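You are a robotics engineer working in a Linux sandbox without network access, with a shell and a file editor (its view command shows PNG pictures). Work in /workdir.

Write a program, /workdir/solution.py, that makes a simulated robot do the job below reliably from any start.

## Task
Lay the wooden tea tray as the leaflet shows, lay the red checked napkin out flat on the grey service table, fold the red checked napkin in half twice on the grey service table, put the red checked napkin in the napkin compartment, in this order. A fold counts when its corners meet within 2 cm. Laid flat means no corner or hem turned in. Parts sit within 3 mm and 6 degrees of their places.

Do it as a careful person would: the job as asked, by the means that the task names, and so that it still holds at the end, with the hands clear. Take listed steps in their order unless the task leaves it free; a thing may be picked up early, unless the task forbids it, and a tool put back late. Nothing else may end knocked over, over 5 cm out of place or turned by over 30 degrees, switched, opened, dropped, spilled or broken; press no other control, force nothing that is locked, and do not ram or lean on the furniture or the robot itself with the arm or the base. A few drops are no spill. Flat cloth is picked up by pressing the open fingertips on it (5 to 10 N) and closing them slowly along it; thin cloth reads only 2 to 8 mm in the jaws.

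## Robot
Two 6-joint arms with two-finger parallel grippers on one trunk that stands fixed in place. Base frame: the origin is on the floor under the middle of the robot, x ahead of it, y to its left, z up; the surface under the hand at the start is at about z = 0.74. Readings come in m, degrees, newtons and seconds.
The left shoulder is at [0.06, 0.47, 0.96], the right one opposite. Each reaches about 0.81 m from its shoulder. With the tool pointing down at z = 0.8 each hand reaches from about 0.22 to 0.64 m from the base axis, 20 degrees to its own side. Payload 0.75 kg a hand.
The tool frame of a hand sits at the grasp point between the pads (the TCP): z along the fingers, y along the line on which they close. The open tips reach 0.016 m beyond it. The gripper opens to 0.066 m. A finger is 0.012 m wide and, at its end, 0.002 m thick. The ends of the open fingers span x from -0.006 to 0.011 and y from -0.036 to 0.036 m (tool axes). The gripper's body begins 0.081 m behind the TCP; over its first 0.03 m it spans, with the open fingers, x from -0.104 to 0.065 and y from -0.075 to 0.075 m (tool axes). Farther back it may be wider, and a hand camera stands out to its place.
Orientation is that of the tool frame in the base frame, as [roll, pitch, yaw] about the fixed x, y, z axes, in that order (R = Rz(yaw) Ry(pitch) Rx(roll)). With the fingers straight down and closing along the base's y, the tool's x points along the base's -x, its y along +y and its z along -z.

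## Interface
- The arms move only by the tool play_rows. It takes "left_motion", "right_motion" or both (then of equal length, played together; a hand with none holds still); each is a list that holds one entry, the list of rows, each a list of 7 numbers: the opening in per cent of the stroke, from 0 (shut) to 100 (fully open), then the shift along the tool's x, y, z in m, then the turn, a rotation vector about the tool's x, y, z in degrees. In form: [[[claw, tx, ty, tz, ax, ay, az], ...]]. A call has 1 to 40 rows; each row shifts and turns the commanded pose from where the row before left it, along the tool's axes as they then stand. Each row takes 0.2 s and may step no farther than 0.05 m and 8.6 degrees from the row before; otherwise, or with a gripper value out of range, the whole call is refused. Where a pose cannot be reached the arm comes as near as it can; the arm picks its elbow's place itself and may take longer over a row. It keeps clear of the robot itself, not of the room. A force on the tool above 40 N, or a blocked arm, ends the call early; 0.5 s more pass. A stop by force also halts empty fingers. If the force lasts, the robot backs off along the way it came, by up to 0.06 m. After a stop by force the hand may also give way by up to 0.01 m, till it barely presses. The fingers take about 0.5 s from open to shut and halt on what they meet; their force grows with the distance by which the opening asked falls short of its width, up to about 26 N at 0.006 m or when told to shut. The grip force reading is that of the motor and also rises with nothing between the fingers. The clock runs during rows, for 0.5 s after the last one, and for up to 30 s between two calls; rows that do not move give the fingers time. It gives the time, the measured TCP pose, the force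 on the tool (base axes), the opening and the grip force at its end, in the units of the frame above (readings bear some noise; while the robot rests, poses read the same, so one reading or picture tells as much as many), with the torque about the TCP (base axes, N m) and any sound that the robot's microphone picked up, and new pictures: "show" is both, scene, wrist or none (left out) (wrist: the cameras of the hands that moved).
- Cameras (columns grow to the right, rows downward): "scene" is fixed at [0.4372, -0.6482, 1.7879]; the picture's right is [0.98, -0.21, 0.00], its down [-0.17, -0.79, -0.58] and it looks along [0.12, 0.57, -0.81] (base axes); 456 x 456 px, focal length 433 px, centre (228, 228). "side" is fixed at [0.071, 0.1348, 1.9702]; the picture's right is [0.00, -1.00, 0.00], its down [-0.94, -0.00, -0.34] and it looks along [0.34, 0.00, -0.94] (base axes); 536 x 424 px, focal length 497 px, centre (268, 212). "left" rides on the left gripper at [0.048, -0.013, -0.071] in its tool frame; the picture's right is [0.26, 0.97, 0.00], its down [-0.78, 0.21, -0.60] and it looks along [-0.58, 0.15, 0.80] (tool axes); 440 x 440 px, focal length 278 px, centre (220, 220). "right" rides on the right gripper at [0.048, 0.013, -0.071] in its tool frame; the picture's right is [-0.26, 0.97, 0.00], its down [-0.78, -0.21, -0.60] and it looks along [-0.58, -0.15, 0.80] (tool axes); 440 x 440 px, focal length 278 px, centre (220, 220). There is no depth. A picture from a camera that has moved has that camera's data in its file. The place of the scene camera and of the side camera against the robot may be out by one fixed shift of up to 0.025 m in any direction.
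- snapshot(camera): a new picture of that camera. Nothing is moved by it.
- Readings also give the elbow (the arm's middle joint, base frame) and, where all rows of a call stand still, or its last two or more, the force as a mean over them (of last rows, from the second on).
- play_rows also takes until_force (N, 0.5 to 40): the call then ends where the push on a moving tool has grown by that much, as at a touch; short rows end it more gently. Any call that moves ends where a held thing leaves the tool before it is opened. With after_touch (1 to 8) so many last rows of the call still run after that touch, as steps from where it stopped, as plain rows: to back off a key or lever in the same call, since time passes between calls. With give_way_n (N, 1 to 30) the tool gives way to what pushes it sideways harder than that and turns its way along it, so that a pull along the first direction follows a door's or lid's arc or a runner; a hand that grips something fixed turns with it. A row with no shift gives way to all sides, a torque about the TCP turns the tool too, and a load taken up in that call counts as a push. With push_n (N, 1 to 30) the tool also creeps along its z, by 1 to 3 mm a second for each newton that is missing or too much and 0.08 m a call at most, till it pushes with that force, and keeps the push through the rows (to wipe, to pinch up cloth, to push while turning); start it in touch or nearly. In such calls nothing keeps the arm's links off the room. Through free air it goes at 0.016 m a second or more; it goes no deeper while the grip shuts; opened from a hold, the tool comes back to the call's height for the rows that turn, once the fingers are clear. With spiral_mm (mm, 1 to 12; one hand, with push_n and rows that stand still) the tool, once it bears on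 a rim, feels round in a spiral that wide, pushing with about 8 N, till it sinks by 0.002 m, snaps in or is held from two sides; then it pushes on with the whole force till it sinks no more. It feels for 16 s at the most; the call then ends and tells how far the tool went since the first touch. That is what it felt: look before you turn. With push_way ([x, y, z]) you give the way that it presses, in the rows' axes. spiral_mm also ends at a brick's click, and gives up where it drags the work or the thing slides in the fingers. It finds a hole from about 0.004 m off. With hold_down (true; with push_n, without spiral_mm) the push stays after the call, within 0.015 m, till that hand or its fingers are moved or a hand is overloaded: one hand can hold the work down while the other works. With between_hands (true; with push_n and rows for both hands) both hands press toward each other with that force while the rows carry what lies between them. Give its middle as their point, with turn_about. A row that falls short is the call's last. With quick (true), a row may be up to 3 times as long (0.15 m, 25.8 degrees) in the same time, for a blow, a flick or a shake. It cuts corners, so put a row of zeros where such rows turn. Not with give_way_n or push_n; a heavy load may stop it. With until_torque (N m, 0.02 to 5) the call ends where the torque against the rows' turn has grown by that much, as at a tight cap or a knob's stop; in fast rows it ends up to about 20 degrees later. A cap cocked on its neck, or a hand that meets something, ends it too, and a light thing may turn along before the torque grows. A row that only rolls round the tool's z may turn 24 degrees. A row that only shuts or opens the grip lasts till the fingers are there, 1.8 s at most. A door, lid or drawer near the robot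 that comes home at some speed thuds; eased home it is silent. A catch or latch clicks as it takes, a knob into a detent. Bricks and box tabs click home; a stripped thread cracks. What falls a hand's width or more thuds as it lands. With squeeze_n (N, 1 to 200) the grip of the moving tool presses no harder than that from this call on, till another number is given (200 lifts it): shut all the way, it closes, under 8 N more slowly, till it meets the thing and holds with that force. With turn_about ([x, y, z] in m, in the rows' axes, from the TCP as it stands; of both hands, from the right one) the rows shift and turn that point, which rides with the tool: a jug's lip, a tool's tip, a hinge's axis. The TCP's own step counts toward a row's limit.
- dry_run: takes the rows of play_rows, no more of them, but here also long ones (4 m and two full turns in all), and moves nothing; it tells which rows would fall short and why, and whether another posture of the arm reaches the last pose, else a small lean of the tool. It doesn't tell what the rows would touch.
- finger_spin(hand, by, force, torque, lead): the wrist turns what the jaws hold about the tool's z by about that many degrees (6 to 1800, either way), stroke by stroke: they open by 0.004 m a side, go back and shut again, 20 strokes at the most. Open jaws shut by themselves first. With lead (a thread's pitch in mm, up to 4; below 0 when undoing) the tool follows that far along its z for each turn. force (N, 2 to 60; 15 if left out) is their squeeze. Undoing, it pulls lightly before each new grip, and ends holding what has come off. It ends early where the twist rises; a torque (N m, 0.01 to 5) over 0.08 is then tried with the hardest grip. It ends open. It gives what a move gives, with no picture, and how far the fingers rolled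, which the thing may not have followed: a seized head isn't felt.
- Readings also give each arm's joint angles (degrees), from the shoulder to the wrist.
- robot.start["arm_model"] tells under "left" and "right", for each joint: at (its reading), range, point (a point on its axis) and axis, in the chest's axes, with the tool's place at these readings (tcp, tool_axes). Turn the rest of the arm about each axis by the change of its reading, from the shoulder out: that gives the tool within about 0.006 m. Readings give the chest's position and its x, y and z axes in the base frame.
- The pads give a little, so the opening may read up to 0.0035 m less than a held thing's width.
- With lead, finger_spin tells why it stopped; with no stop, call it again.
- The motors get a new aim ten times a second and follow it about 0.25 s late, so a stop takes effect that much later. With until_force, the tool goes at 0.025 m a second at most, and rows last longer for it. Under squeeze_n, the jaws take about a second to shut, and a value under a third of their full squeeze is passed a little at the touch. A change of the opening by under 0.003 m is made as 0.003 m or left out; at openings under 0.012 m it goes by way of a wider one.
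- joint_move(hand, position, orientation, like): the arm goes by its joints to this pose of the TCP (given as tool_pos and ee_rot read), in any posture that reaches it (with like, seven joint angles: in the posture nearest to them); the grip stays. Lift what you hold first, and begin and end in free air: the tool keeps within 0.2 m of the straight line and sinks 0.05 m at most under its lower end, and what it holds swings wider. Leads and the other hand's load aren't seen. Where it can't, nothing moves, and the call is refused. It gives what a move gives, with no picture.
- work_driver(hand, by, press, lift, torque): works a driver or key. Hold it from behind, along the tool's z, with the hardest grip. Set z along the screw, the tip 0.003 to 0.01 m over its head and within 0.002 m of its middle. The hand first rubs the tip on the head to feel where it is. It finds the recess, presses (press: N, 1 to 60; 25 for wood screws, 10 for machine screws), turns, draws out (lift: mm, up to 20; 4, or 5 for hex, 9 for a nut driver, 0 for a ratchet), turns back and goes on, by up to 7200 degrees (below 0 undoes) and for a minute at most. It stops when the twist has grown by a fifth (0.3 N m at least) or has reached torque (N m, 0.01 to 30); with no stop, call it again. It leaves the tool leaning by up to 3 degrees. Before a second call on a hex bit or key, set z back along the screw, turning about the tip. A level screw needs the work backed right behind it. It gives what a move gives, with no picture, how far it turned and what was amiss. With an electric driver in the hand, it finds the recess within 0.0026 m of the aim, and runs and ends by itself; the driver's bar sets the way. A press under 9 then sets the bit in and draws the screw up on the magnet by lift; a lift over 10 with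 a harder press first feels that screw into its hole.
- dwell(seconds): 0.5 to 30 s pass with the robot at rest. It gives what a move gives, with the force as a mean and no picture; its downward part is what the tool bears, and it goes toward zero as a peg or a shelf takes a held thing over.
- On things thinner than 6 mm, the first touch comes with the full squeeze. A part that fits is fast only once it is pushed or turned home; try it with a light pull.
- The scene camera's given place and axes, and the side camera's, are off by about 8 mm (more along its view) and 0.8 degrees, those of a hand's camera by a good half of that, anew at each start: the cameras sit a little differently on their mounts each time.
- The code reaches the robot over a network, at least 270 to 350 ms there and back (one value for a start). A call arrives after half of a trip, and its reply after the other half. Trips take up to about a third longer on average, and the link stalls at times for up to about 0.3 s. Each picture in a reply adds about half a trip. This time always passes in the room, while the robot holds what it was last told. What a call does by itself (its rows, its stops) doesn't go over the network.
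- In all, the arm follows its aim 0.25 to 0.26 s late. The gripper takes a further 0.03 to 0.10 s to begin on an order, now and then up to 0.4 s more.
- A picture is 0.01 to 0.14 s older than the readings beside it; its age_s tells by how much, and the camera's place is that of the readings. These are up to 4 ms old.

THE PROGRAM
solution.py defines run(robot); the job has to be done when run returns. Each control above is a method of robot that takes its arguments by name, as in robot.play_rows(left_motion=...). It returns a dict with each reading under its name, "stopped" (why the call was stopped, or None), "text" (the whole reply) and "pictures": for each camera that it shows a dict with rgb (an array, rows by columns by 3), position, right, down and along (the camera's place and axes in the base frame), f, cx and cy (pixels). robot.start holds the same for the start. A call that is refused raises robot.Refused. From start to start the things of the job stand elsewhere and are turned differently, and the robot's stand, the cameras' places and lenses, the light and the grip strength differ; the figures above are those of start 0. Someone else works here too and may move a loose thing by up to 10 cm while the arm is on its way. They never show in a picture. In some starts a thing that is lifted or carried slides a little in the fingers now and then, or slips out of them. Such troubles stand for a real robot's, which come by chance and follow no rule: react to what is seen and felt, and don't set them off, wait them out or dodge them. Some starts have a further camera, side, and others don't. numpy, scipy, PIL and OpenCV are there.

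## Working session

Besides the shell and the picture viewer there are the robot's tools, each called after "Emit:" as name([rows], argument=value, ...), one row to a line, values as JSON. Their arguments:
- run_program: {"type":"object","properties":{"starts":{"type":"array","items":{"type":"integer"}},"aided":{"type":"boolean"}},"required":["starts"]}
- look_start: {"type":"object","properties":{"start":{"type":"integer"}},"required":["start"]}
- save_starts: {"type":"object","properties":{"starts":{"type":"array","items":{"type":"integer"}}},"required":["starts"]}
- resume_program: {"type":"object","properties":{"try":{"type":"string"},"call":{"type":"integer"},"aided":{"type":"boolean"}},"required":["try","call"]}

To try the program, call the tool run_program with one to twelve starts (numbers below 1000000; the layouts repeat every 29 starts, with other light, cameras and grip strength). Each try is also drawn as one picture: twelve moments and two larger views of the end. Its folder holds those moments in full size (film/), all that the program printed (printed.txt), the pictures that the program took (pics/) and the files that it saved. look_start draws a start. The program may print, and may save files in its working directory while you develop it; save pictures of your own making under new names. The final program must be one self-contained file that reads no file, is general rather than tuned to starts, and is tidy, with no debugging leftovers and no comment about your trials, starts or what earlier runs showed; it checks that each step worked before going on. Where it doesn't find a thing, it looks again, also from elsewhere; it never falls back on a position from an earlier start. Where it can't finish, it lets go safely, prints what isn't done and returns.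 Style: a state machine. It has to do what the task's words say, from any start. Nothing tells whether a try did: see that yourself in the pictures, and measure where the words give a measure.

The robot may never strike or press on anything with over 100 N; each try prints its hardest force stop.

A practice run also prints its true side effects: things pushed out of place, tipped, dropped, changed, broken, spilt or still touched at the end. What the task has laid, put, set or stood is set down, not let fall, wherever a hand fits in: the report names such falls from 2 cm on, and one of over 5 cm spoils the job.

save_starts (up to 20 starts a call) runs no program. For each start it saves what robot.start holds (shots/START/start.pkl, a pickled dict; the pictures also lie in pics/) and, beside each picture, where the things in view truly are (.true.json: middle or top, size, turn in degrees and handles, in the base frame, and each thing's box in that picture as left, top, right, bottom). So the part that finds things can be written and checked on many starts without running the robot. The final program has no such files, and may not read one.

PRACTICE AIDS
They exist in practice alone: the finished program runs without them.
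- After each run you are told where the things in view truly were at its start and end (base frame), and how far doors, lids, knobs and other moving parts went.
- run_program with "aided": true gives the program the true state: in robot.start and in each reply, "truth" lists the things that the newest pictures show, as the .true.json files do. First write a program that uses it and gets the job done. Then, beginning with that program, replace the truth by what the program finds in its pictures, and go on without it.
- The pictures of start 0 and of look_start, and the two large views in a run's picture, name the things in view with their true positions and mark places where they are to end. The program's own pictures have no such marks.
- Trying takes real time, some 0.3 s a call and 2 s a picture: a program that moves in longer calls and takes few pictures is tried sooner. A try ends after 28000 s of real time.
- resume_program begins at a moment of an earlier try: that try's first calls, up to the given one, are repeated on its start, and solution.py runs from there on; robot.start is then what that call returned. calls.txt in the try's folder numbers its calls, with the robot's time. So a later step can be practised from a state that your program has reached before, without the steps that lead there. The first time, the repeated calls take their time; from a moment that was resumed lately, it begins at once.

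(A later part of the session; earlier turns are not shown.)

```bash
cd /workdir; ls; ls dev dev/src; wc -l dev/src/*.py dev/*.py; ls runs | tail -20
```

```text
dev
pics
runs
shots
solution.py
start0
view
dev:
__pycache__
common.py
err2.py
err_model.py
fingers_ba.py
g.npy
harness.py
kin0.py
lib.py
mock.py
phases.py
probe_base.py
resid.py
show.py
slack.py
src
t_cloth.py
tray_ba.py
xp.py
xq.py
zoom.py

dev/src:
a_base.py
b_edges.py
c_fingers.py
d_arms.py
e_tray.py
f_napkin.py
g_folding.py
y_job.py
   92 dev/src/a_base.py
  145 dev/src/b_edges.py
   46 dev/src/c_fingers.py
  175 dev/src/d_arms.py
   98 dev/src/e_tray.py
   92 dev/src/f_napkin.py
  126 dev/src/g_folding.py
   42 dev/src/y_job.py
   92 dev/common.py
   20 dev/err2.py
   15 dev/err_model.py
   67 dev/fingers_ba.py
   32 dev/harness.py
   16 dev/kin0.py
    2 dev/lib.py
   33 dev/mock.py
   13 dev/phases.py
   60 dev/probe_base.py
   21 dev/resid.py
   20 dev/show.py
   28 dev/slack.py
   22 dev/t_cloth.py
   38 dev/tray_ba.py
   99 dev/xp.py
  119 dev/xq.py
   17 dev/zoom.py
 1530 total
014_start37
014_start38
014_start44
014_start46
014_start50
014_start54
014_start8
014_start9
015_start15
015_start17
015_start21
015_start25
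015_start37
015_start38
015_start44
015_start46
015_start50
015_start54
015_start8
015_start9
```

```bash
cd /workdir/dev/src; cat a_base.py b_edges.py c_fingers.py
```

```text
"""Lays the tea tray, folds the napkin twice and puts it in its compartment.

Lengths are in metres and angles in degrees, in the robot's base frame unless said otherwise.
"""
from dataclasses import dataclass, field, replace

import cv2
import numpy as np
from scipy import ndimage
from scipy.optimize import least_squares
from scipy.spatial.transform import Rotation

HANDS = ("left", "right")
UP = np.array([0.0, 0.0, 1.0])
TABLE_Z = 0.74


class Trouble(Exception):
    """A step did not work out; the state machine decides what follows."""


# ---------------------------------------------------------------- geometry

def turn(vector):
    return Rotation.from_rotvec(vector, degrees=True).as_matrix()


def turn_vector(matrix):
    return Rotation.from_matrix(matrix).as_rotvec(degrees=True)


def spin(angle):
    return turn(angle * UP)


def norm(vector):
    return float(np.linalg.norm(vector))


def unit(vector):
    return vector / np.maximum(np.linalg.norm(vector, axis=-1, keepdims=True), 1e-12)


def wrap(angle, period=360.0):
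    return (angle + period / 2) % period - period / 2


def bearing(vector):
    return float(np.degrees(np.arctan2(vector[1], vector[0])))


def heading(angle):
    a = np.radians(angle)
    return np.stack([np.cos(a), np.sin(a), 0 * a], -1)


def at_height(point, z):
    return np.array([point[0], point[1], z])


def level(vector):
    return at_height(vector, 0.0)


def tilt_between(a, b):
    """The shortest turn that takes direction a to direction b, as a rotation vector."""
    axis = np.cross(a, b)
    return unit(axis) * np.degrees(np.arctan2(norm(axis), a @ b))


@dataclass
class Pose:
    p: np.ndarray
    R: np.ndarray = field(default_factory=lambda: np.eye(3))

    def __matmul__(self, other):
        return Pose(self.p + self.R @ other.p, self.R @ other.R)

    def __call__(self, points):
        return self.p + np.asarray(points) @ self.R.T

    def inverse(self):
        return Pose(-self.R.T @ self.p, self.R.T)

    def shifted(self, by):
        return Pose(self.p + by, self.R)

    def raised(self, by):
        return self.shifted(by * UP)

    def turned(self, R, about):
        return Pose(about + R @ (self.p - about), R @ self.R)


# ---------------------------------------------------------------- pictures and edge models

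LIGHT, GREEN, WARM = 0, 1, 2


class View:
    """A picture with the pose of its camera (x right, y down, z along the view)."""

    def __init__(self, picture, camera=None):
        axes = np.stack([picture[k] for k in ("right", "down", "along")], 1)
        self.camera = camera or Pose(np.array(picture["position"], float), axes)
        self.picture, self.rgb = picture, picture["rgb"]
        self.f = picture["f"]
        self.centre = np.array([picture["cx"], picture["cy"]]) - 0.5
        self.clear = np.ones(self.rgb.shape[:2], np.float32)
        r, g, b = np.moveaxis(cv2.GaussianBlur(self.rgb.astype(np.float32), (0, 0), 0.7), 2, 0)
        total = r + g + b
        scale = max(float(np.percentile(total, 70)), 60.0)
        self.channels = [total / scale, 3 * (g - r) / scale, 3 * (r - b) / scale]

    def project(self, points):
        local = (np.asarray(points) - self.camera.p) @ self.camera.R
        return self.centre + self.f * local[..., :2] / np.maximum(local[..., 2:], 1e-3)

    def on_plane(self, pixels, z):
        flat = (np.asarray(pixels, float) - self.centre) / self.f
        rays = np.concatenate([flat, np.ones_like(flat[..., :1])], -1) @ self.camera.R.T
        return self.camera.p + rays * (z - self.camera.p[2]) / np.minimum(rays[..., 2:], -1e-3)

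    def sees(self, points):
        return sample(self.clear, self.project(points)) > 0.99


def sample(image, pixels, outside=0.0):
    """Bilinear values of an image at an array of pixel positions."""
    where = [pixels[..., 1], pixels[..., 0]]
    return ndimage.map_coordinates(image, where, order=1, cval=outside)


@dataclass
class Outline:
    """Points on a thing's edges; a channel rises (sign 1), falls (-1) or does either (0) along `across`."""
    points: np.ndarray
    along: np.ndarray
    across: np.ndarray
    sign: np.ndarray
    channel: np.ndarray

    def __add__(self, other):
        return Outline(*(np.concatenate(pair) for pair in zip(vars(self).values(), vars(other).values())))

    def __getitem__(self, chosen):
        return Outline(*(values[chosen] for values in vars(self).values()))


def ring(radius, z, sign, channel=LIGHT, centre=(0.0, 0.0), count=60):
    angles = np.arange(count) * 360.0 / count
    return Outline(at_height(centre, z) + radius * heading(angles), heading(angles + 90), heading(angles),
                   np.full(count, sign), np.full(count, channel))


def segment(start, end, across, sign, channel=LIGHT, count=20):
    start, end = np.array(start, float), np.array(end, float)
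    points = start + (np.arange(count)[:, None] + 0.5) / count * (end - start)
    return Outline(points, np.tile(unit(end - start), (count, 1)), np.tile(np.array(across, float), (count, 1)),
                   np.full(count, sign), np.full(count, channel))


def edge_profiles(view, outline, pose, reach):
    """How strongly the picture changes at half-pixel steps across each projected outline point."""
    pixels = view.project(pose(outline.points))
    tangent = unit(view.project(pose(outline.points + 1e-4 * outline.along)) - pixels)
    normal = tangent[:, ::-1] * [1, -1]
    outward = view.project(pose(outline.points + 1e-4 * outline.across)) - pixels
    normal *= np.where(np.sum(normal * outward, 1) < 0, -1, 1)[:, None]
    steps = np.arange(-reach - 1.5, reach + 1.51, 0.5)
    grid = pixels[:, None] + steps[:, None] * normal[:, None]
    values = np.zeros(grid.shape[:2])
    for channel in np.unique(outline.channel):
        rows = outline.channel == channel
        for side in (-1, 0, 1):
            values[rows] += sample(view.channels[channel], grid[rows] + side * tangent[rows, None]) / 3
    slope = values[:, 4:] - values[:, :-4]
    slope = np.where(outline.sign[:, None] == 0, np.abs(slope), slope * outline.sign[:, None])
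    clear = ndimage.minimum_filter1d(sample(view.clear, grid), 7, axis=1)[:, 2:-2] > 0.99
    return pixels, normal, steps[2:-2], slope * clear, clear[:, clear.shape[1] // 2]


def nearest_edges(view, outline, pose, reach):
    """For each outline point: the edge found near it, its normal, its strength, and whether it is in view."""
    pixels, normal, steps, slope, visible = edge_profiles(view, outline, pose, reach)
    inner = slope[:, 1:-1]
    peaks = (inner >= slope[:, :-2]) & (inner > slope[:, 2:])
    appeal = peaks * np.sqrt(np.maximum(inner, 0)) * np.exp(-0.5 * (steps[1:-1] / (0.7 * reach)) ** 2)
    rows, best = np.arange(len(pixels)), np.argmax(appeal, 1) + 1
    before, peak, after = (slope[rows, best + k] for k in (-1, 0, 1))
    offset = steps[best] + 0.25 * np.clip((before - after) / np.minimum(before - 2 * peak + after, -1e-9), -1, 1)
    strength = np.where(appeal.max(1) > 0, peak, 0.0)
    return pixels + offset[:, None] * normal, normal, strength, visible


@dataclass
class Fit:
    """A fitted pose, the shares of the outline that were confirmed and in view, and the confirming edges."""
    pose: Pose
    support: float
    seen: float
    points: np.ndarray
    edges: np.ndarray
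    normal: np.ndarray


def fit_outline(view, shape, start, spread, reaches, prior=None):
    """Moves and turns a model until its outline lies on the picture's edges.

    shape(pose) gives the outline; spread holds the prior's widths (three shifts, three turns).
    """
    prior, pose = prior or start, start
    spread = np.maximum(np.array(spread, float), 1e-7)
    probe = np.array([1e-4] * 3 + [0.05] * 3)

    def varied(base, change):
        return Pose(base.p + change[:3], turn(change[3:]) @ base.R)

    for reach in reaches:
        outline = shape(pose)
        edges, normal, strength, visible = nearest_edges(view, outline, pose, reach)
        trust = np.clip(strength / 0.08, 0, 1) ** 2

        def misses(candidate):
            return np.sum((view.project(candidate(outline.points)) - edges) * normal, 1)

        now = misses(pose)
        slopes = np.stack([(misses(varied(pose, d)) - now) / d.sum() for d in np.diag(probe)], 1) * spread
        drift = np.r_[pose.p - prior.p, turn_vector(pose.R @ prior.R.T)] / spread
        change = np.zeros(6)
        for width in np.geomspace(reach, max(0.15 * reach, 0.45), 5):
            weight = trust / (1 + ((now + slopes @ change) / width) ** 2) ** 2
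            normal_matrix = (slopes.T * weight) @ slopes + np.eye(6)
            change = -np.linalg.solve(normal_matrix, (slopes.T * weight) @ now + drift)
        pose = varied(pose, change * spread)
    hits = (np.abs(misses(pose)) < 0.9) & (strength > 0.035) & visible
    return Fit(pose, hits.sum() / max(visible.sum(), 1), visible.mean(), outline.points[hits], edges[hits], normal[hits])


# ---------------------------------------------------------------- the hand as its camera sees it

FULL_OPENING = 0.066
TIP = np.array([0.003, 0.0, 0.015])     # middle between the finger ends, in the tool frame


def finger_outline(opening):
    """The straight silhouette edges near both finger ends, in the tool frame."""
    parts = []
    for side in (1, -1):
        def at(x, y, z):
            return x, side * (opening / 2 + y), z
        parts += [segment(at(0.0085, 0.0025, 0.014), at(0.0146, 0.0155, -0.016), (1, 0, 0), 1, count=20),
                  segment(at(-0.00185, 0.0001, 0.014), at(-0.01615, 0.004, -0.026), (0, -side, 0), 1, count=24),
                  segment(at(0.007, 0.0, 0.0151), at(-0.001, 0.0, 0.01495), (0, -side, 0), 1, count=8)]
    return sum(parts[1:], parts[0])


def hide_fingers(view, tool, opening):
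    """Marks the parts of a hand camera's picture that the fingers cover."""
    mask = np.zeros(view.clear.shape, np.uint8)
    tip = [(0.0083, 0.0, 0.015), (0.0083, 0.0022, 0.015), (-0.0016, 0.0, 0.015), (-0.0016, 0.0022, 0.015)]
    shank = [(0.0185, 0.024, -0.035), (0.0185, 0.0, -0.035), (-0.025, 0.0065, -0.051), (-0.025, 0.03, -0.051)]
    root = [(0.0185, 0.0, -0.029), (0.0185, 0.06, -0.029), (0.02, 0.0, -0.06), (-0.03, 0.008, -0.075),
            (-0.03, 0.06, -0.075), (0.02, 0.06, -0.06)]
    for side in (1, -1):
        for corners in (tip + shank, root):
            points = (np.array(corners) + [0, opening / 2, 0]) * [1, side, 1]
            hull = cv2.convexHull(np.round(view.project(tool(points))).astype(np.int32))
            cv2.fillConvexPoly(mask, hull, 1)
    view.clear = 1 - cv2.dilate(mask, np.ones((5, 5), np.uint8)).astype(np.float32)


def locate_camera(picture, given_mount, opening):
    """The true place of a hand camera in the tool frame, from where it sees the fingers."""
    view, outline, still = View(picture, given_mount), finger_outline(opening), Pose(np.zeros(3))
    smooth = cv2.GaussianBlur(view.channels[LIGHT], (0, 0), 1.5)
    normal = edge_profiles(view, outline, still, 1)[1]
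    shifts = np.stack(np.meshgrid(*[np.arange(-0.012, 0.0121, 0.001)] * 3), -1).reshape(-1, 1, 3)
    pixels = view.project(outline.points + shifts)
    rise = np.clip(sample(smooth, pixels + normal) - sample(smooth, pixels - normal), -0.1, 0.1).sum(1)
    fit = fit_outline(view, lambda _: outline, Pose(shifts[np.argmax(rise), 0]),
                      [0.004] * 3 + [0.4] * 3, (6, 4, 2, 2), still)
    return fit.pose.inverse() @ given_mount, fit.support
```

```bash
cd /workdir/dev/src; cat d_arms.py e_tray.py
```

```text
# ---------------------------------------------------------------- the arms

UPPER_ARM, FOREARM, HAND_LENGTH = 0.3059, 0.3, 0.2
SHOULDERS = {"left": np.array([0.06, 0.47, 0.96]), "right": np.array([0.06, -0.47, 0.96])}
DOWN = np.diag([-1.0, 1.0, -1.0])
TOOL_IN_WRIST = np.array([[0.0, 0.0, 1.0], [0.0, 1.0, 0.0], [-1.0, 0.0, 0.0]])


def joints_of(hand, pose):
    """Waist, upper arm elevation, elbow bend, forearm roll, wrist pitch and wrist roll for a tool pose."""
    wrist = pose.p - HAND_LENGTH * pose.R[:, 2] - SHOULDERS[hand]
    span = min(norm(wrist), UPPER_ARM + FOREARM - 1e-4)
    elevation = np.degrees(np.arcsin(unit(wrist)[2])
                           + np.arccos((UPPER_ARM ** 2 + span ** 2 - FOREARM ** 2) / (2 * UPPER_ARM * span)))
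    bend = np.degrees(np.arccos((span ** 2 - UPPER_ARM ** 2 - FOREARM ** 2) / (2 * UPPER_ARM * FOREARM)))
    forearm = spin(bearing(wrist)) @ turn([0, bend - elevation, 0])
    wrist_angles = Rotation.from_matrix(forearm.T @ pose.R @ TOOL_IN_WRIST.T).as_euler("XYX", degrees=True)
    return np.r_[bearing(wrist), elevation, bend, wrist_angles]


def pose_of(hand, joints):
    waist, elevation, bend = joints[:3]
    upper = spin(waist) @ turn([0, -elevation, 0])
    forearm = upper @ turn([0, bend, 0])
    R = forearm @ Rotation.from_euler("XYX", joints[3:], degrees=True).as_matrix() @ TOOL_IN_WRIST
    return Pose(SHOULDERS[hand] + UPPER_ARM * upper[:, 0] + FOREARM * forearm[:, 0] + HAND_LENGTH * R[:, 2], R)


def within_reach(hand, pose):
    """Whether the arm takes this pose with some room left in every joint."""
    waist, elevation, bend, roll, pitch, wrist_roll = joints_of(hand, pose)
    return (abs(waist) < 110 and 12 < elevation < 125 and 27 < bend < 150
            and abs(roll) < 100 and 18 < pitch < 119 and abs(wrist_roll) < 165)


def joint_lag(joints, direction):
    """How far the command has to lead the joints against sag and friction, by the way each last moved."""
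    lever = np.cos(np.radians(joints[1]))
    friction = np.array([0.1, 0.39 + 0.55 * lever, 0.34, 0.15, 0.17, 0.1])
    return np.array([0, lever, 0, 0, 0, 0]) + friction * direction


def hand_axes(hand, point, lean=0.0, roll=0.0):
    """Fingers down, leaning away from the shoulder towards a point, rolled about their own axis."""
    return spin(bearing(point - SHOULDERS[hand])) @ turn([0, -lean, 0]) @ spin(roll) @ DOWN


def between(hand, start, end, share):
    """A pose on the straight way between two; wide turns go the way round that the wrist allows."""
    point, change = start.p + share * (end.p - start.p), turn_vector(end.R @ start.R.T)
    first, last = joints_of(hand, start), joints_of(hand, end)
    if norm(change) > 60 or abs(last[5] - first[5]) > 120:
        return Pose(point, pose_of(hand, first + share * (last - first)).R)
    return Pose(point, turn(share * change) @ start.R)


def fine_enough(poses, step):
    return all(norm(b.p - a.p) <= step and norm(turn_vector(b.R @ a.R.T)) <= 6 for a, b in zip(poses, poses[1:]))


class Arm:
    """One arm: its latest readings, its calibration and the state of its joints' friction."""

    def __init__(self, hand, start):
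        self.hand = hand
        self.offsets, self.shift = np.zeros(6), np.zeros(3)
        self.direction = np.zeros(6)
        self.claw = FULL_OPENING
        self.read(start)
        given = self.reading.inverse() @ View(start["pictures"][hand]).camera
        self.given_mount = self.mount = Pose(given.p, turn(turn_vector(given.R)))

    def read(self, reply):
        angles = Rotation.from_euler("xyz", reply[self.hand + "_ee_rot"], degrees=True)
        self.reading = Pose(np.array(reply[self.hand + "_tool_pos"], float), angles.as_matrix())
        self.opening = reply[self.hand + "_grip_width"]
        self.squeeze = reply[self.hand + "_finger_force"]
        self.force = np.array(reply[self.hand + "_wrist_force"], float)

    def corrected(self, reading):
        return pose_of(self.hand, joints_of(self.hand, reading) + self.offsets).shifted(self.shift)

    @property
    def pose(self):
        return self.corrected(self.reading)

    def view(self, picture):
        view = View(picture, self.pose @ self.mount)
        hide_fingers(view, self.pose, self.opening)
        return view

    def rows(self, poses, openings):
        """The rows that take the tool through these true poses, and the joints' direction after each."""
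        joints, direction = joints_of(self.hand, self.reading), self.direction
        command = pose_of(self.hand, joints + joint_lag(joints, direction))
        rows, directions = [], []
        for pose, opening in zip(poses, openings):
            wanted = joints_of(self.hand, pose.shifted(-self.shift)) - self.offsets
            direction, joints = np.clip(direction + (wanted - joints) / 0.06, -1, 1), wanted
            following = pose_of(self.hand, joints + joint_lag(joints, direction))
            step, command = command.inverse() @ following, following
            rows.append([100 * opening / FULL_OPENING, *step.p, *turn_vector(step.R)])
            directions.append(direction)
        return np.round(rows, 6), directions


class Rig:
    """The two arms and the calls that move them. Poses are true poses of the tool, by hand."""

    def __init__(self, robot):
        self.robot = robot
        self.arms = {hand: Arm(hand, robot.start) for hand in HANDS}
        self.views = {}

    def __getitem__(self, hand):
        return self.arms[hand]

    def play(self, rows, show=False, **options):
        """Plays rows by hand; gives the reason if the call was stopped."""
        motions = {hand + "_motion": [np.asarray(rows[hand], float).tolist()] for hand in rows}
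        reply = self.robot.play_rows(**motions, show="wrist" if show else "none", **options)
        for arm in self.arms.values():
            arm.read(reply)
        for hand in rows:
            self[hand].claw = rows[hand][-1][0] / 100 * FULL_OPENING
        self.views = {hand: self[hand].view(picture) for hand, picture in reply["pictures"].items()}
        return reply["stopped"]

    def follow(self, paths, opening=None, step=0.03, rest=0, show=False, **options):
        """Takes the hands through their lists of poses in step with each other."""
        poses = {hand: [self[hand].pose] for hand in paths}
        for leg in zip(*paths.values()):
            count = 1
            while True:
                legs = {hand: [between(hand, poses[hand][-1], end, share) for share in np.linspace(0, 1, count + 1)]
                        for hand, end in zip(paths, leg)}
                if count > 120 or all(fine_enough(part, step) for part in legs.values()):
                    break
                count += 1 + count // 4
            for hand in paths:
                poses[hand] += legs[hand][1:]
        rows, directions = {}, {}
        for hand in paths:
            arm, route = self[hand], poses[hand][1:] + rest * poses[hand][-1:]
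            rows[hand], directions[hand] = arm.rows(route, [arm.claw if opening is None else opening] * len(route))
        total = len(route)
        for part in np.array_split(np.arange(total), -(-total // 40)):
            stopped = self.play({hand: rows[hand][part] for hand in paths}, show and part[-1] == total - 1, **options)
            for hand in paths:
                self[hand].direction = directions[hand][part[-1]]
            if stopped:
                return stopped
        return None

    def go(self, hand, *poses, **options):
        return self.follow({hand: poses}, **options)

    def settle(self, goals, within=0.001, tries=5, **options):
        """Repeats a move until the readings agree with the goals."""
        for _ in range(tries):
            away = {hand: [goal] for hand, goal in goals.items() if norm(self[hand].pose.p - goal.p) > within
                    or norm(turn_vector(self[hand].pose.R @ goal.R.T)) > 500 * within}
            if not away or self.follow(away, rest=1, **options):
                return

    def grip(self, hands, opening, rows=3, **options):
        """Opens or shuts the fingers evenly over so many rows, with the hands at rest."""
        ramps = {hand: np.linspace(self[hand].claw, opening, rows + 1)[1:] for hand in hands}
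        return self.play({hand: [[100 * width / FULL_OPENING] + 6 * [0] for width in ramp]
                          for hand, ramp in ramps.items()}, **options)

    def look(self, hand):
        return self[hand].view(self.robot.snapshot(camera=hand)["pictures"][hand])


# ---------------------------------------------------------------- the tray, and calibration on it

TRAY_HALF, TRAY_HEIGHT, TRAY_FLOOR, MAT_TOP = (0.176, 0.123), 0.026, 0.006, 0.008
LARGE_MAT, SMALL_MAT = np.array([0.103, -0.036, MAT_TOP]), np.array([0.103, 0.074, MAT_TOP])
MAT_RADII = (0.046, 0.031)
COMPARTMENT, COMPARTMENT_HALF = np.array([-0.069, 0.0, TRAY_FLOOR]), (0.1, 0.116)


class Plan:
    """A grid on a level plane onto which pictures are laid flat; rows run along x, columns along y."""

    def __init__(self, low, high, cell, z=TABLE_Z):
        self.low, self.cell = at_height(low, z), cell
        counts = np.round((np.array(high[:2]) - low[:2]) / cell).astype(int)
        self.points = self.at(np.moveaxis(np.indices(counts), 0, -1))

    def at(self, cells):
        cells = np.asarray(cells, float)
        return self.low + self.cell * np.concatenate([cells, 0 * cells[..., :1]], -1)

    def cells(self, points):
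        return (np.asarray(points) - self.low)[..., :2] / self.cell

    def laid(self, view, image):
        return sample(image, view.project(self.points)).astype(np.float32)


def tray_outline(pose, view):
    eye = pose.inverse()(view.camera.p)
    outline = (ring(MAT_RADII[0], MAT_TOP, -1, GREEN, LARGE_MAT) + ring(MAT_RADII[1], MAT_TOP, -1, GREEN, SMALL_MAT, 40))
    for axis in (0, 1):
        for side in (1, -1):
            out, half_side = side * np.eye(3)[axis], TRAY_HALF[1 - axis] * np.eye(3)[1 - axis]
            middle = out * TRAY_HALF[axis] + UP * (0.0 if eye @ out > TRAY_HALF[axis] else TRAY_HEIGHT)
            outline += segment(middle - half_side, middle + half_side, out, -1, WARM, 30)
    return outline


def spot_tray(view, near, span):
    """The tray's rough pose in one picture: two green discs on a wooden oblong."""
    plan = Plan(near[:2] - span - 0.22, near[:2] + span + 0.22, 0.005, TABLE_Z + MAT_TOP)
    green = plan.laid(view, np.clip(view.channels[GREEN] / 0.3, -1, 1) * view.clear)
    local = Plan(np.array([-0.22, -0.22]), np.array([0.225, 0.225]), plan.cell).points * [1, 1, 0]
    best = (-np.inf, None)
    for yaw in range(-180, 180, 5):
        points = local @ spin(yaw)
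        on_mat = sum(np.linalg.norm((points - mat)[..., :2], axis=-1) < radius
                     for mat, radius in zip((LARGE_MAT, SMALL_MAT), MAT_RADII))
        beyond = np.max(np.abs(points[..., :2]) - TRAY_HALF, -1)
        pattern = 5.0 * on_mat - 1.0 * (beyond < 0) + 1.0 * (np.abs(beyond - 0.0125) < 0.0125)
        match = cv2.matchTemplate(green, pattern.astype(np.float32), cv2.TM_CCORR)
        cell = np.unravel_index(np.argmax(match), match.shape)
        if match[cell] > best[0]:
            best = match[cell], Pose(at_height(plan.at(cell) + 0.22, TABLE_Z), spin(yaw))
    return best[1]


def fit_tray(view, start, reaches=(16, 12, 8, 6, 4, 3, 2)):
    return fit_outline(view, lambda pose: tray_outline(pose, view), start, [0.015] * 3 + [4] * 3, reaches)


def calibrate(rig, sightings, tray):
    """Finds the joint offsets of the arms, and the tray's pose, that explain all sightings of the tray."""
    usual = [[0.3, 0.1, 0.8], [0.5, 0.15, 0.8], [0.3, 0.45, 0.8], [0.5, 0.4, 0.8]]
    spread = np.array([1.0, 1.0, 1.0, 3.0, 2.0, 2.0, 0.006, 0.006, 0.006])

    def applied(x):
        for hand, values in zip(HANDS, x[3:].reshape(2, 9) * spread):
            rig[hand].offsets, rig[hand].shift = values[:6], values[6:]
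        return Pose(tray.p + [0.01 * x[0], 0.01 * x[1], 0], spin(x[2]) @ tray.R)

    def misses(x):
        pose, found = applied(x), [0.1 * x[:3], x[3:]]
        for hand, reading, view, fit in sightings:
            view.camera = rig[hand].corrected(reading) @ rig[hand].mount
            miss = np.sum((view.project(pose(fit.points)) - fit.edges) * fit.normal, 1)
            found.append(miss * 10 / np.sqrt(len(miss)))
        for hand, side in zip(HANDS, (1, -1)):
            for point in np.array(usual) * [1, side, 1]:
                found.append((rig[hand].corrected(Pose(point, DOWN)).p - point) / 0.006)
        return np.concatenate(found)

    start = np.concatenate([np.zeros(3)] + [np.r_[rig[hand].offsets, rig[hand].shift] / spread for hand in HANDS])
    return applied(least_squares(misses, start, max_nfev=8).x)


def viewpoint(arm, target, distance, lean, roll, lowest=TABLE_Z + 0.15):
    """A tool pose that puts a point just above the middle of the hand's picture, leaning no more than it has to."""
    ray = arm.mount.R @ unit(np.array([0.0, -0.2, 1.0]))
    for tried in range(lean, 70, 3):
        axes = hand_axes(arm.hand, target, tried, roll)
        pose = Pose(target - axes @ (arm.mount.p + distance * ray), axes)
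        pose = pose.raised(max(lowest - pose.p[2], 0.0))
        if within_reach(arm.hand, pose):
            return pose
    return None
```

```bash
cd /workdir/dev/src; cat f_napkin.py g_folding.py y_job.py
```

```text
# ---------------------------------------------------------------- seeing the napkin

NAPKIN_SIDE = 0.322


def disc(radius):
    size = 2 * int(round(radius)) + 1
    return cv2.getStructuringElement(cv2.MORPH_ELLIPSE, (size, size))


def largest_patch(mask):
    labels, count = ndimage.label(mask)
    if count == 0:
        return mask.astype(bool)
    return labels == 1 + np.argmax(np.bincount(labels.ravel())[1:])


def red_and_pale(view, plan, clear):
    """Two maps over a plan, each 1 at its threshold: the napkin's red checks, and its pale stripes and hem."""
    smooth = np.log(cv2.GaussianBlur(view.rgb.astype(np.float32), (0, 0), 0.8) + 4)
    pixels = view.project(plan.points)
    colour = np.dstack([sample(smooth[..., k], pixels) for k in range(3)])
    r, g, b = np.moveaxis(colour, 2, 0)
    rough = ((r - g) - 1.5 * np.maximum(g - b, 0) > 0.3) & clear
    gap = plan.cell * ndimage.distance_transform_edt(~(rough | ((r - b > 0.35) & clear)))
    around = (gap > 0.015) & (gap < 0.05) & clear
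    table = np.median(colour[around], 0) if around.any() else np.full(3, np.median(g))
    r, g, b = np.moveaxis(colour - table, 2, 0)
    return ((r - g) - 2 * np.maximum(g - b, 0)) / 0.35, (r + (r - g) - 2 * np.maximum(g - b - 0.1, 0)) / 0.35


class Cloth:
    """The napkin's footprint on a level plane round a point, put together from one or more pictures."""

    def __init__(self, views, near, span=0.36, z=TABLE_Z + 0.001):
        self.plan = plan = Plan(near[:2] - span, near[:2] + span, 0.0015, z)
        weight, red, pale = 1e-6, 0.0, 0.0
        for view in views:
            sight, clear = plan.points - view.camera.p, plan.laid(view, view.clear) > 0.99
            share = clear * (-sight[..., 2] / np.sum(sight ** 2, -1) ** 1.5) ** 2
            maps = np.clip(red_and_pale(view, plan, clear), -1, 2)
            weight, red, pale = weight + share, red + share * maps[0], pale + share * maps[1]
        self.seen, self.red, self.pale = weight > 1e-3, red / weight, pale / weight
        checks = cv2.morphologyEx((self.red > 1).astype(np.uint8), cv2.MORPH_OPEN, disc(1))
        core = largest_patch(cv2.morphologyEx(checks, cv2.MORPH_CLOSE, disc(7)))
        border = (ndimage.distance_transform_edt(~core) < 0.02 / plan.cell) & (self.pale > 1)
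        whole = cv2.morphologyEx((core | border).astype(np.uint8), cv2.MORPH_CLOSE, disc(2))
        self.mask = ndimage.binary_fill_holes(largest_patch(cv2.morphologyEx(whole, cv2.MORPH_OPEN, disc(2))))
        self.area = self.mask.sum() * plan.cell ** 2
        if self.area < 0.001:
            raise Trouble("the napkin is not in sight")
        contour = max(cv2.findContours(self.mask.astype(np.uint8), cv2.RETR_EXTERNAL, cv2.CHAIN_APPROX_NONE)[0], key=len)
        self.rim = plan.at(contour[:, 0, ::-1])
        self.centre = plan.points[self.mask].mean(0)
        self.yaw = wrap(cv2.minAreaRect(self.rim[:, :2].astype(np.float32))[2], 90)
        self.corners = np.array([self.corner(self.yaw + diagonal) for diagonal in (45, 135, 225, 315)])

    def corner(self, diagonal):
        """Where the two stretches of the rim meet that run up to its farthest point along a bearing."""
        tip = self.rim[np.argmax(self.rim @ heading(diagonal))]
        away = self.rim - tip
        distance, side = np.linalg.norm(away, axis=1), away @ heading(diagonal + 90)
        normals, offsets = [], []
        for sign in (1, -1):
            points = self.rim[(distance > 0.008) & (distance < 0.05) & (sign * side > 0), :2]
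            if len(points) < 5:
                return tip
            normal = np.linalg.svd(points - points.mean(0), full_matrices=False)[2][1]
            normals.append(normal)
            offsets.append(normal @ points.mean(0))
        crossing = at_height(np.linalg.lstsq(np.array(normals), np.array(offsets), rcond=None)[0], tip[2])
        return crossing if norm(crossing - tip) < 0.01 else tip

    def edge(self, start, way, breadth=0.025):
        """How far the cloth reaches from a point along a direction, and how wide a red strip runs along it there.

        The strip is the lower of two layers, showing beyond the pale hem of the upper one.
        """
        steps = np.arange(-0.08, 0.4, 0.0005)
        across = np.linspace(-breadth, breadth, 21)[:, None, None] * np.cross(UP, way)
        cells = self.plan.cells(start + steps[:, None] * way + across)[..., ::-1]
        inside = sample(self.mask.astype(np.float32), cells) > 0.5
        lines, last = np.arange(len(cells)), np.max(np.arange(len(steps)) * inside, 1)
        beyond = cells[lines, np.minimum(last + 10, len(steps) - 1)]
        lines = lines[(last > 50) & (sample(self.seen.astype(np.float32), beyond) > 0.99)]
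        if len(lines) < 4:
            raise Trouble("an edge of the napkin is hidden")
        inward = np.median(sample(self.red, cells[lines[:, None], last[lines, None] - np.arange(6, 50)]), 0)
        hem = inward < 0.6 * np.maximum.accumulate(np.maximum(inward, 1.5))
        return float(np.median(steps[last[lines]])), 0.0005 * (6 + np.argmax(np.r_[hem, True]))


# ---------------------------------------------------------------- handling the napkin

def facing(forward, lean):
    """Tool axes with the camera behind, the fingers leaning forward, and the jaws closing across that."""
    return spin(forward) @ turn([0, -lean, 0]) @ DOWN


def toe(axes):
    """The point between the finger ends that meets the table first, in the tool frame."""
    return TIP - [0.005 * np.clip(axes[2, 0] / 0.1, -1, 1), 0, 0]


def standing_on(point, axes):
    return Pose(point - axes @ toe(axes), axes)


@dataclass
class Span:
    """Both hands on one line over the table, the left one ahead along its bearing, the jaws closing across it."""
    centre: np.ndarray
    bearing: float
    length: float
    leans: tuple
    cameras_inward: tuple = (False, False)

    def outward(self, hand):
        return heading(self.bearing) * (1 if hand == "left" else -1)

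    def end(self, hand, height=0.0):
        return at_height(self.centre + self.length / 2 * self.outward(hand), TABLE_Z + height)

    def through(self, left, right):
        return replace(self, centre=(left + right) / 2, bearing=bearing(left - right), length=norm(level(left - right)))

    def upright(self, hand, height=0.0):
        """A hand's pose at its end of the line, with both fingertips equally high."""
        index, outward = HANDS.index(hand), self.outward(hand)
        lean = self.leans[index]
        return standing_on(self.end(hand, height), facing(bearing(outward), -lean) if self.cameras_inward[index]
                           else facing(bearing(-outward), lean))

    def pose(self, hand, height):
        """The same, rolled about the line no more than the hand's reach demands."""
        upright = self.upright(hand, height)
        rolled = (upright.turned(turn(roll * self.outward(hand)), self.end(hand, height))
                  for roll in sorted(range(-55, 56), key=abs))
        return next((pose for pose in rolled if within_reach(hand, pose)), upright)

    def poses(self, height):
        return {hand: self.pose(hand, height) for hand in HANDS}


def press_down(rig, goals, opening, push):
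    """Sets the open fingertips on the cloth, both of a hand equally; gives the options that keep them pressed."""
    rig.settle({hand: goal.raised(0.014) for hand, goal in goals.items()}, within=0.0015, tries=2)
    paths = {}
    for hand, goal in goals.items():
        outward = unit(level(goal.p - SHOULDERS[hand]))
        braced = goal.turned(turn(0.8 * np.cross(UP, outward)), goal(TIP))
        paths[hand] = [goal.raised(0.006), braced.shifted(-0.003 * outward - 0.004 * UP)]
    rig.follow(paths, step=0.005, rest=1)
    pressed = {"push_n": push, "push_way": unit(sum(-goal.R[2] for goal in goals.values())).tolist()}
    rig.grip(goals, opening, 3, **pressed)
    level_fingers(rig, goals, pressed)
    return pressed


def level_fingers(rig, goals, pressed):
    """Rocks the pressed hands until the line between the fingertips slopes as in the goal poses."""
    for _ in range(2):
        errors = {hand: turn_vector(goals[hand].R @ rig[hand].pose.R.T) @ unit(np.cross(goals[hand].R[:, 1], UP))
                  for hand in goals}
        if max(map(abs, errors.values())) < 0.25:
            return
        rows = {}
        for hand, error in errors.items():
            axes, claw = rig[hand].pose.R, 100 * rig[hand].claw / FULL_OPENING
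            roll = axes.T @ unit(np.cross(axes[:, 1], UP)) * (error + 0.2 * np.sign(error)) * (abs(error) >= 0.25)
            rows[hand] = [[claw, *(TIP - turn(roll) @ TIP), *roll]] + 2 * [[claw] + 6 * [0]]
        rig.play(rows, **pressed)


def gather(rig, hands, pressed, pinned=None):
    """Shuts the pressed fingers slowly; with `pinned`, the finger on that side stays where it is."""
    rows = {}
    for hand in hands:
        widths = np.r_[np.linspace(rig[hand].claw, 0.0125, 9), 0.004, 0.004]
        toward = np.zeros(3) if pinned is None else rig[hand].pose.R.T @ pinned
        rows[hand] = [[100 * after / FULL_OPENING * (after > 0.01), *toward * (before - after) / 2, 0, 0, 0]
                      for before, after in zip(widths, widths[1:])]
        rig[hand].direction[1] = -1
    rig.play(rows, **pressed)


def look_at_edges(rig, span, opening):
    """Hovers low over both ends of a span; gives for each the cloth's edge and the breadth of its bare lower layer."""
    rig.follow({hand: [span.pose(hand, 0.12), span.pose(hand, 0.055)] for hand in HANDS}, opening, rest=1, show=True)
    found, views = {}, dict(rig.views)
    for hand in HANDS:
        end, outward, pictures = span.end(hand), span.outward(hand), [views[hand]]
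        for aside in (0.025, -0.025, None):
            try:
                reach, strip = Cloth(pictures, end, 0.1).edge(end, outward, 0.018)
                break
            except Trouble:
                if aside is None:
                    raise
                rig.go(hand, span.pose(hand, 0.08).shifted(aside * outward), rest=1, show=True)
                pictures.append(rig.views[hand])
        found[hand] = end + reach * outward, strip
    return found


def lay_down(rig, span, way, travel):
    """Draws the hanging napkin along the table until the hands arrive at the span, and lets go of it."""
    stations = [replace(span, centre=span.centre - share * travel * way).poses(height)
                for share, height in ((1, 0.152), (0.67, 0.125), (0.42, 0.085), (0.17, 0.035), (0, 0.012))]
    rig.follow({hand: [stations[0][hand]] for hand in HANDS}, step=0.02, rest=2)
    rig.follow({hand: [station[hand] for station in stations[1:]] for hand in HANDS}, step=0.02, rest=1)
    held = {hand: rig[hand].opening for hand in HANDS}
    rig.grip(HANDS, 0.022, 1)
    rig.follow({hand: [stations[-1][hand].shifted(ahead * way + up * UP)
                       for ahead, up in ((0.012, 0.006), (0.03, 0.025), (0.02, 0.13))] for hand in HANDS}, step=0.012)
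    return held


# ---------------------------------------------------------------- the job

HOME = {"left": Pose(np.array([0.33, 0.40, 1.08]), turn([0, 15, 0]) @ DOWN),
        "right": Pose(np.array([0.30, -0.33, 1.05]), turn([0, 12, 0]) @ DOWN)}
PARKED = {"left": Pose(np.array([0.30, 0.44, 1.0]), DOWN), "right": Pose(np.array([0.27, -0.50, 1.0]), DOWN)}
TRAY_VIEWS = {"right": [(0.28, 0, 60), (0.22, 20, 20), (0.22, 0, -25), (0.28, 0, -70)],
              "left": [(0.36, 35, -60), (0.42, 20, 0), (0.34, 35, 60), (0.30, 40, 125)]}


class Job:
    def __init__(self, robot):
        self.rig = Rig(robot)
        self.tray = None

    def survey(self):
        """Finds the tray, and with it the true places of the hand cameras and the arms' joint offsets."""
        rig, sightings, mounts = self.rig, [], {hand: [] for hand in HANDS}

        def sight(hand):
            arm = rig[hand]
            mounts[hand].append(locate_camera(rig.views[hand].picture, arm.given_mount, FULL_OPENING))
            arm.mount = max(mounts[hand], key=lambda found: found[1])[0]
            view = arm.view(rig.views[hand].picture)
            near, span = (np.array([0.45, -0.25]), 0.25) if self.tray is None else (self.tray.p, 0.08)
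            fit = fit_tray(view, spot_tray(view, near, span))
            print(hand, 'tray', fit.support, fit.seen, mounts[hand][-1][1])
            if fit.support > 0.8 and fit.seen > 0.3:
                sightings.append((hand, arm.reading, view, fit))
                start = self.tray or Pose(at_height(fit.pose.p, TABLE_Z), spin(bearing(fit.pose.R[:, 0])))
                self.tray = calibrate(rig, sightings, start)

        rig.follow({hand: [HOME[hand]] for hand in HANDS}, opening=FULL_OPENING, rest=1, show=True)
        sight("right")
        for hand, views in TRAY_VIEWS.items():
            for distance, lean, roll in views:
                pose = viewpoint(rig[hand], self.tray([0.05, 0, 0.01]), distance, lean, roll)
                if pose:
                    rig.go(hand, pose, rest=1, show=True)
                    sight(hand)
            rig.go(hand, rig[hand].pose.raised(0.04), PARKED[hand])
```

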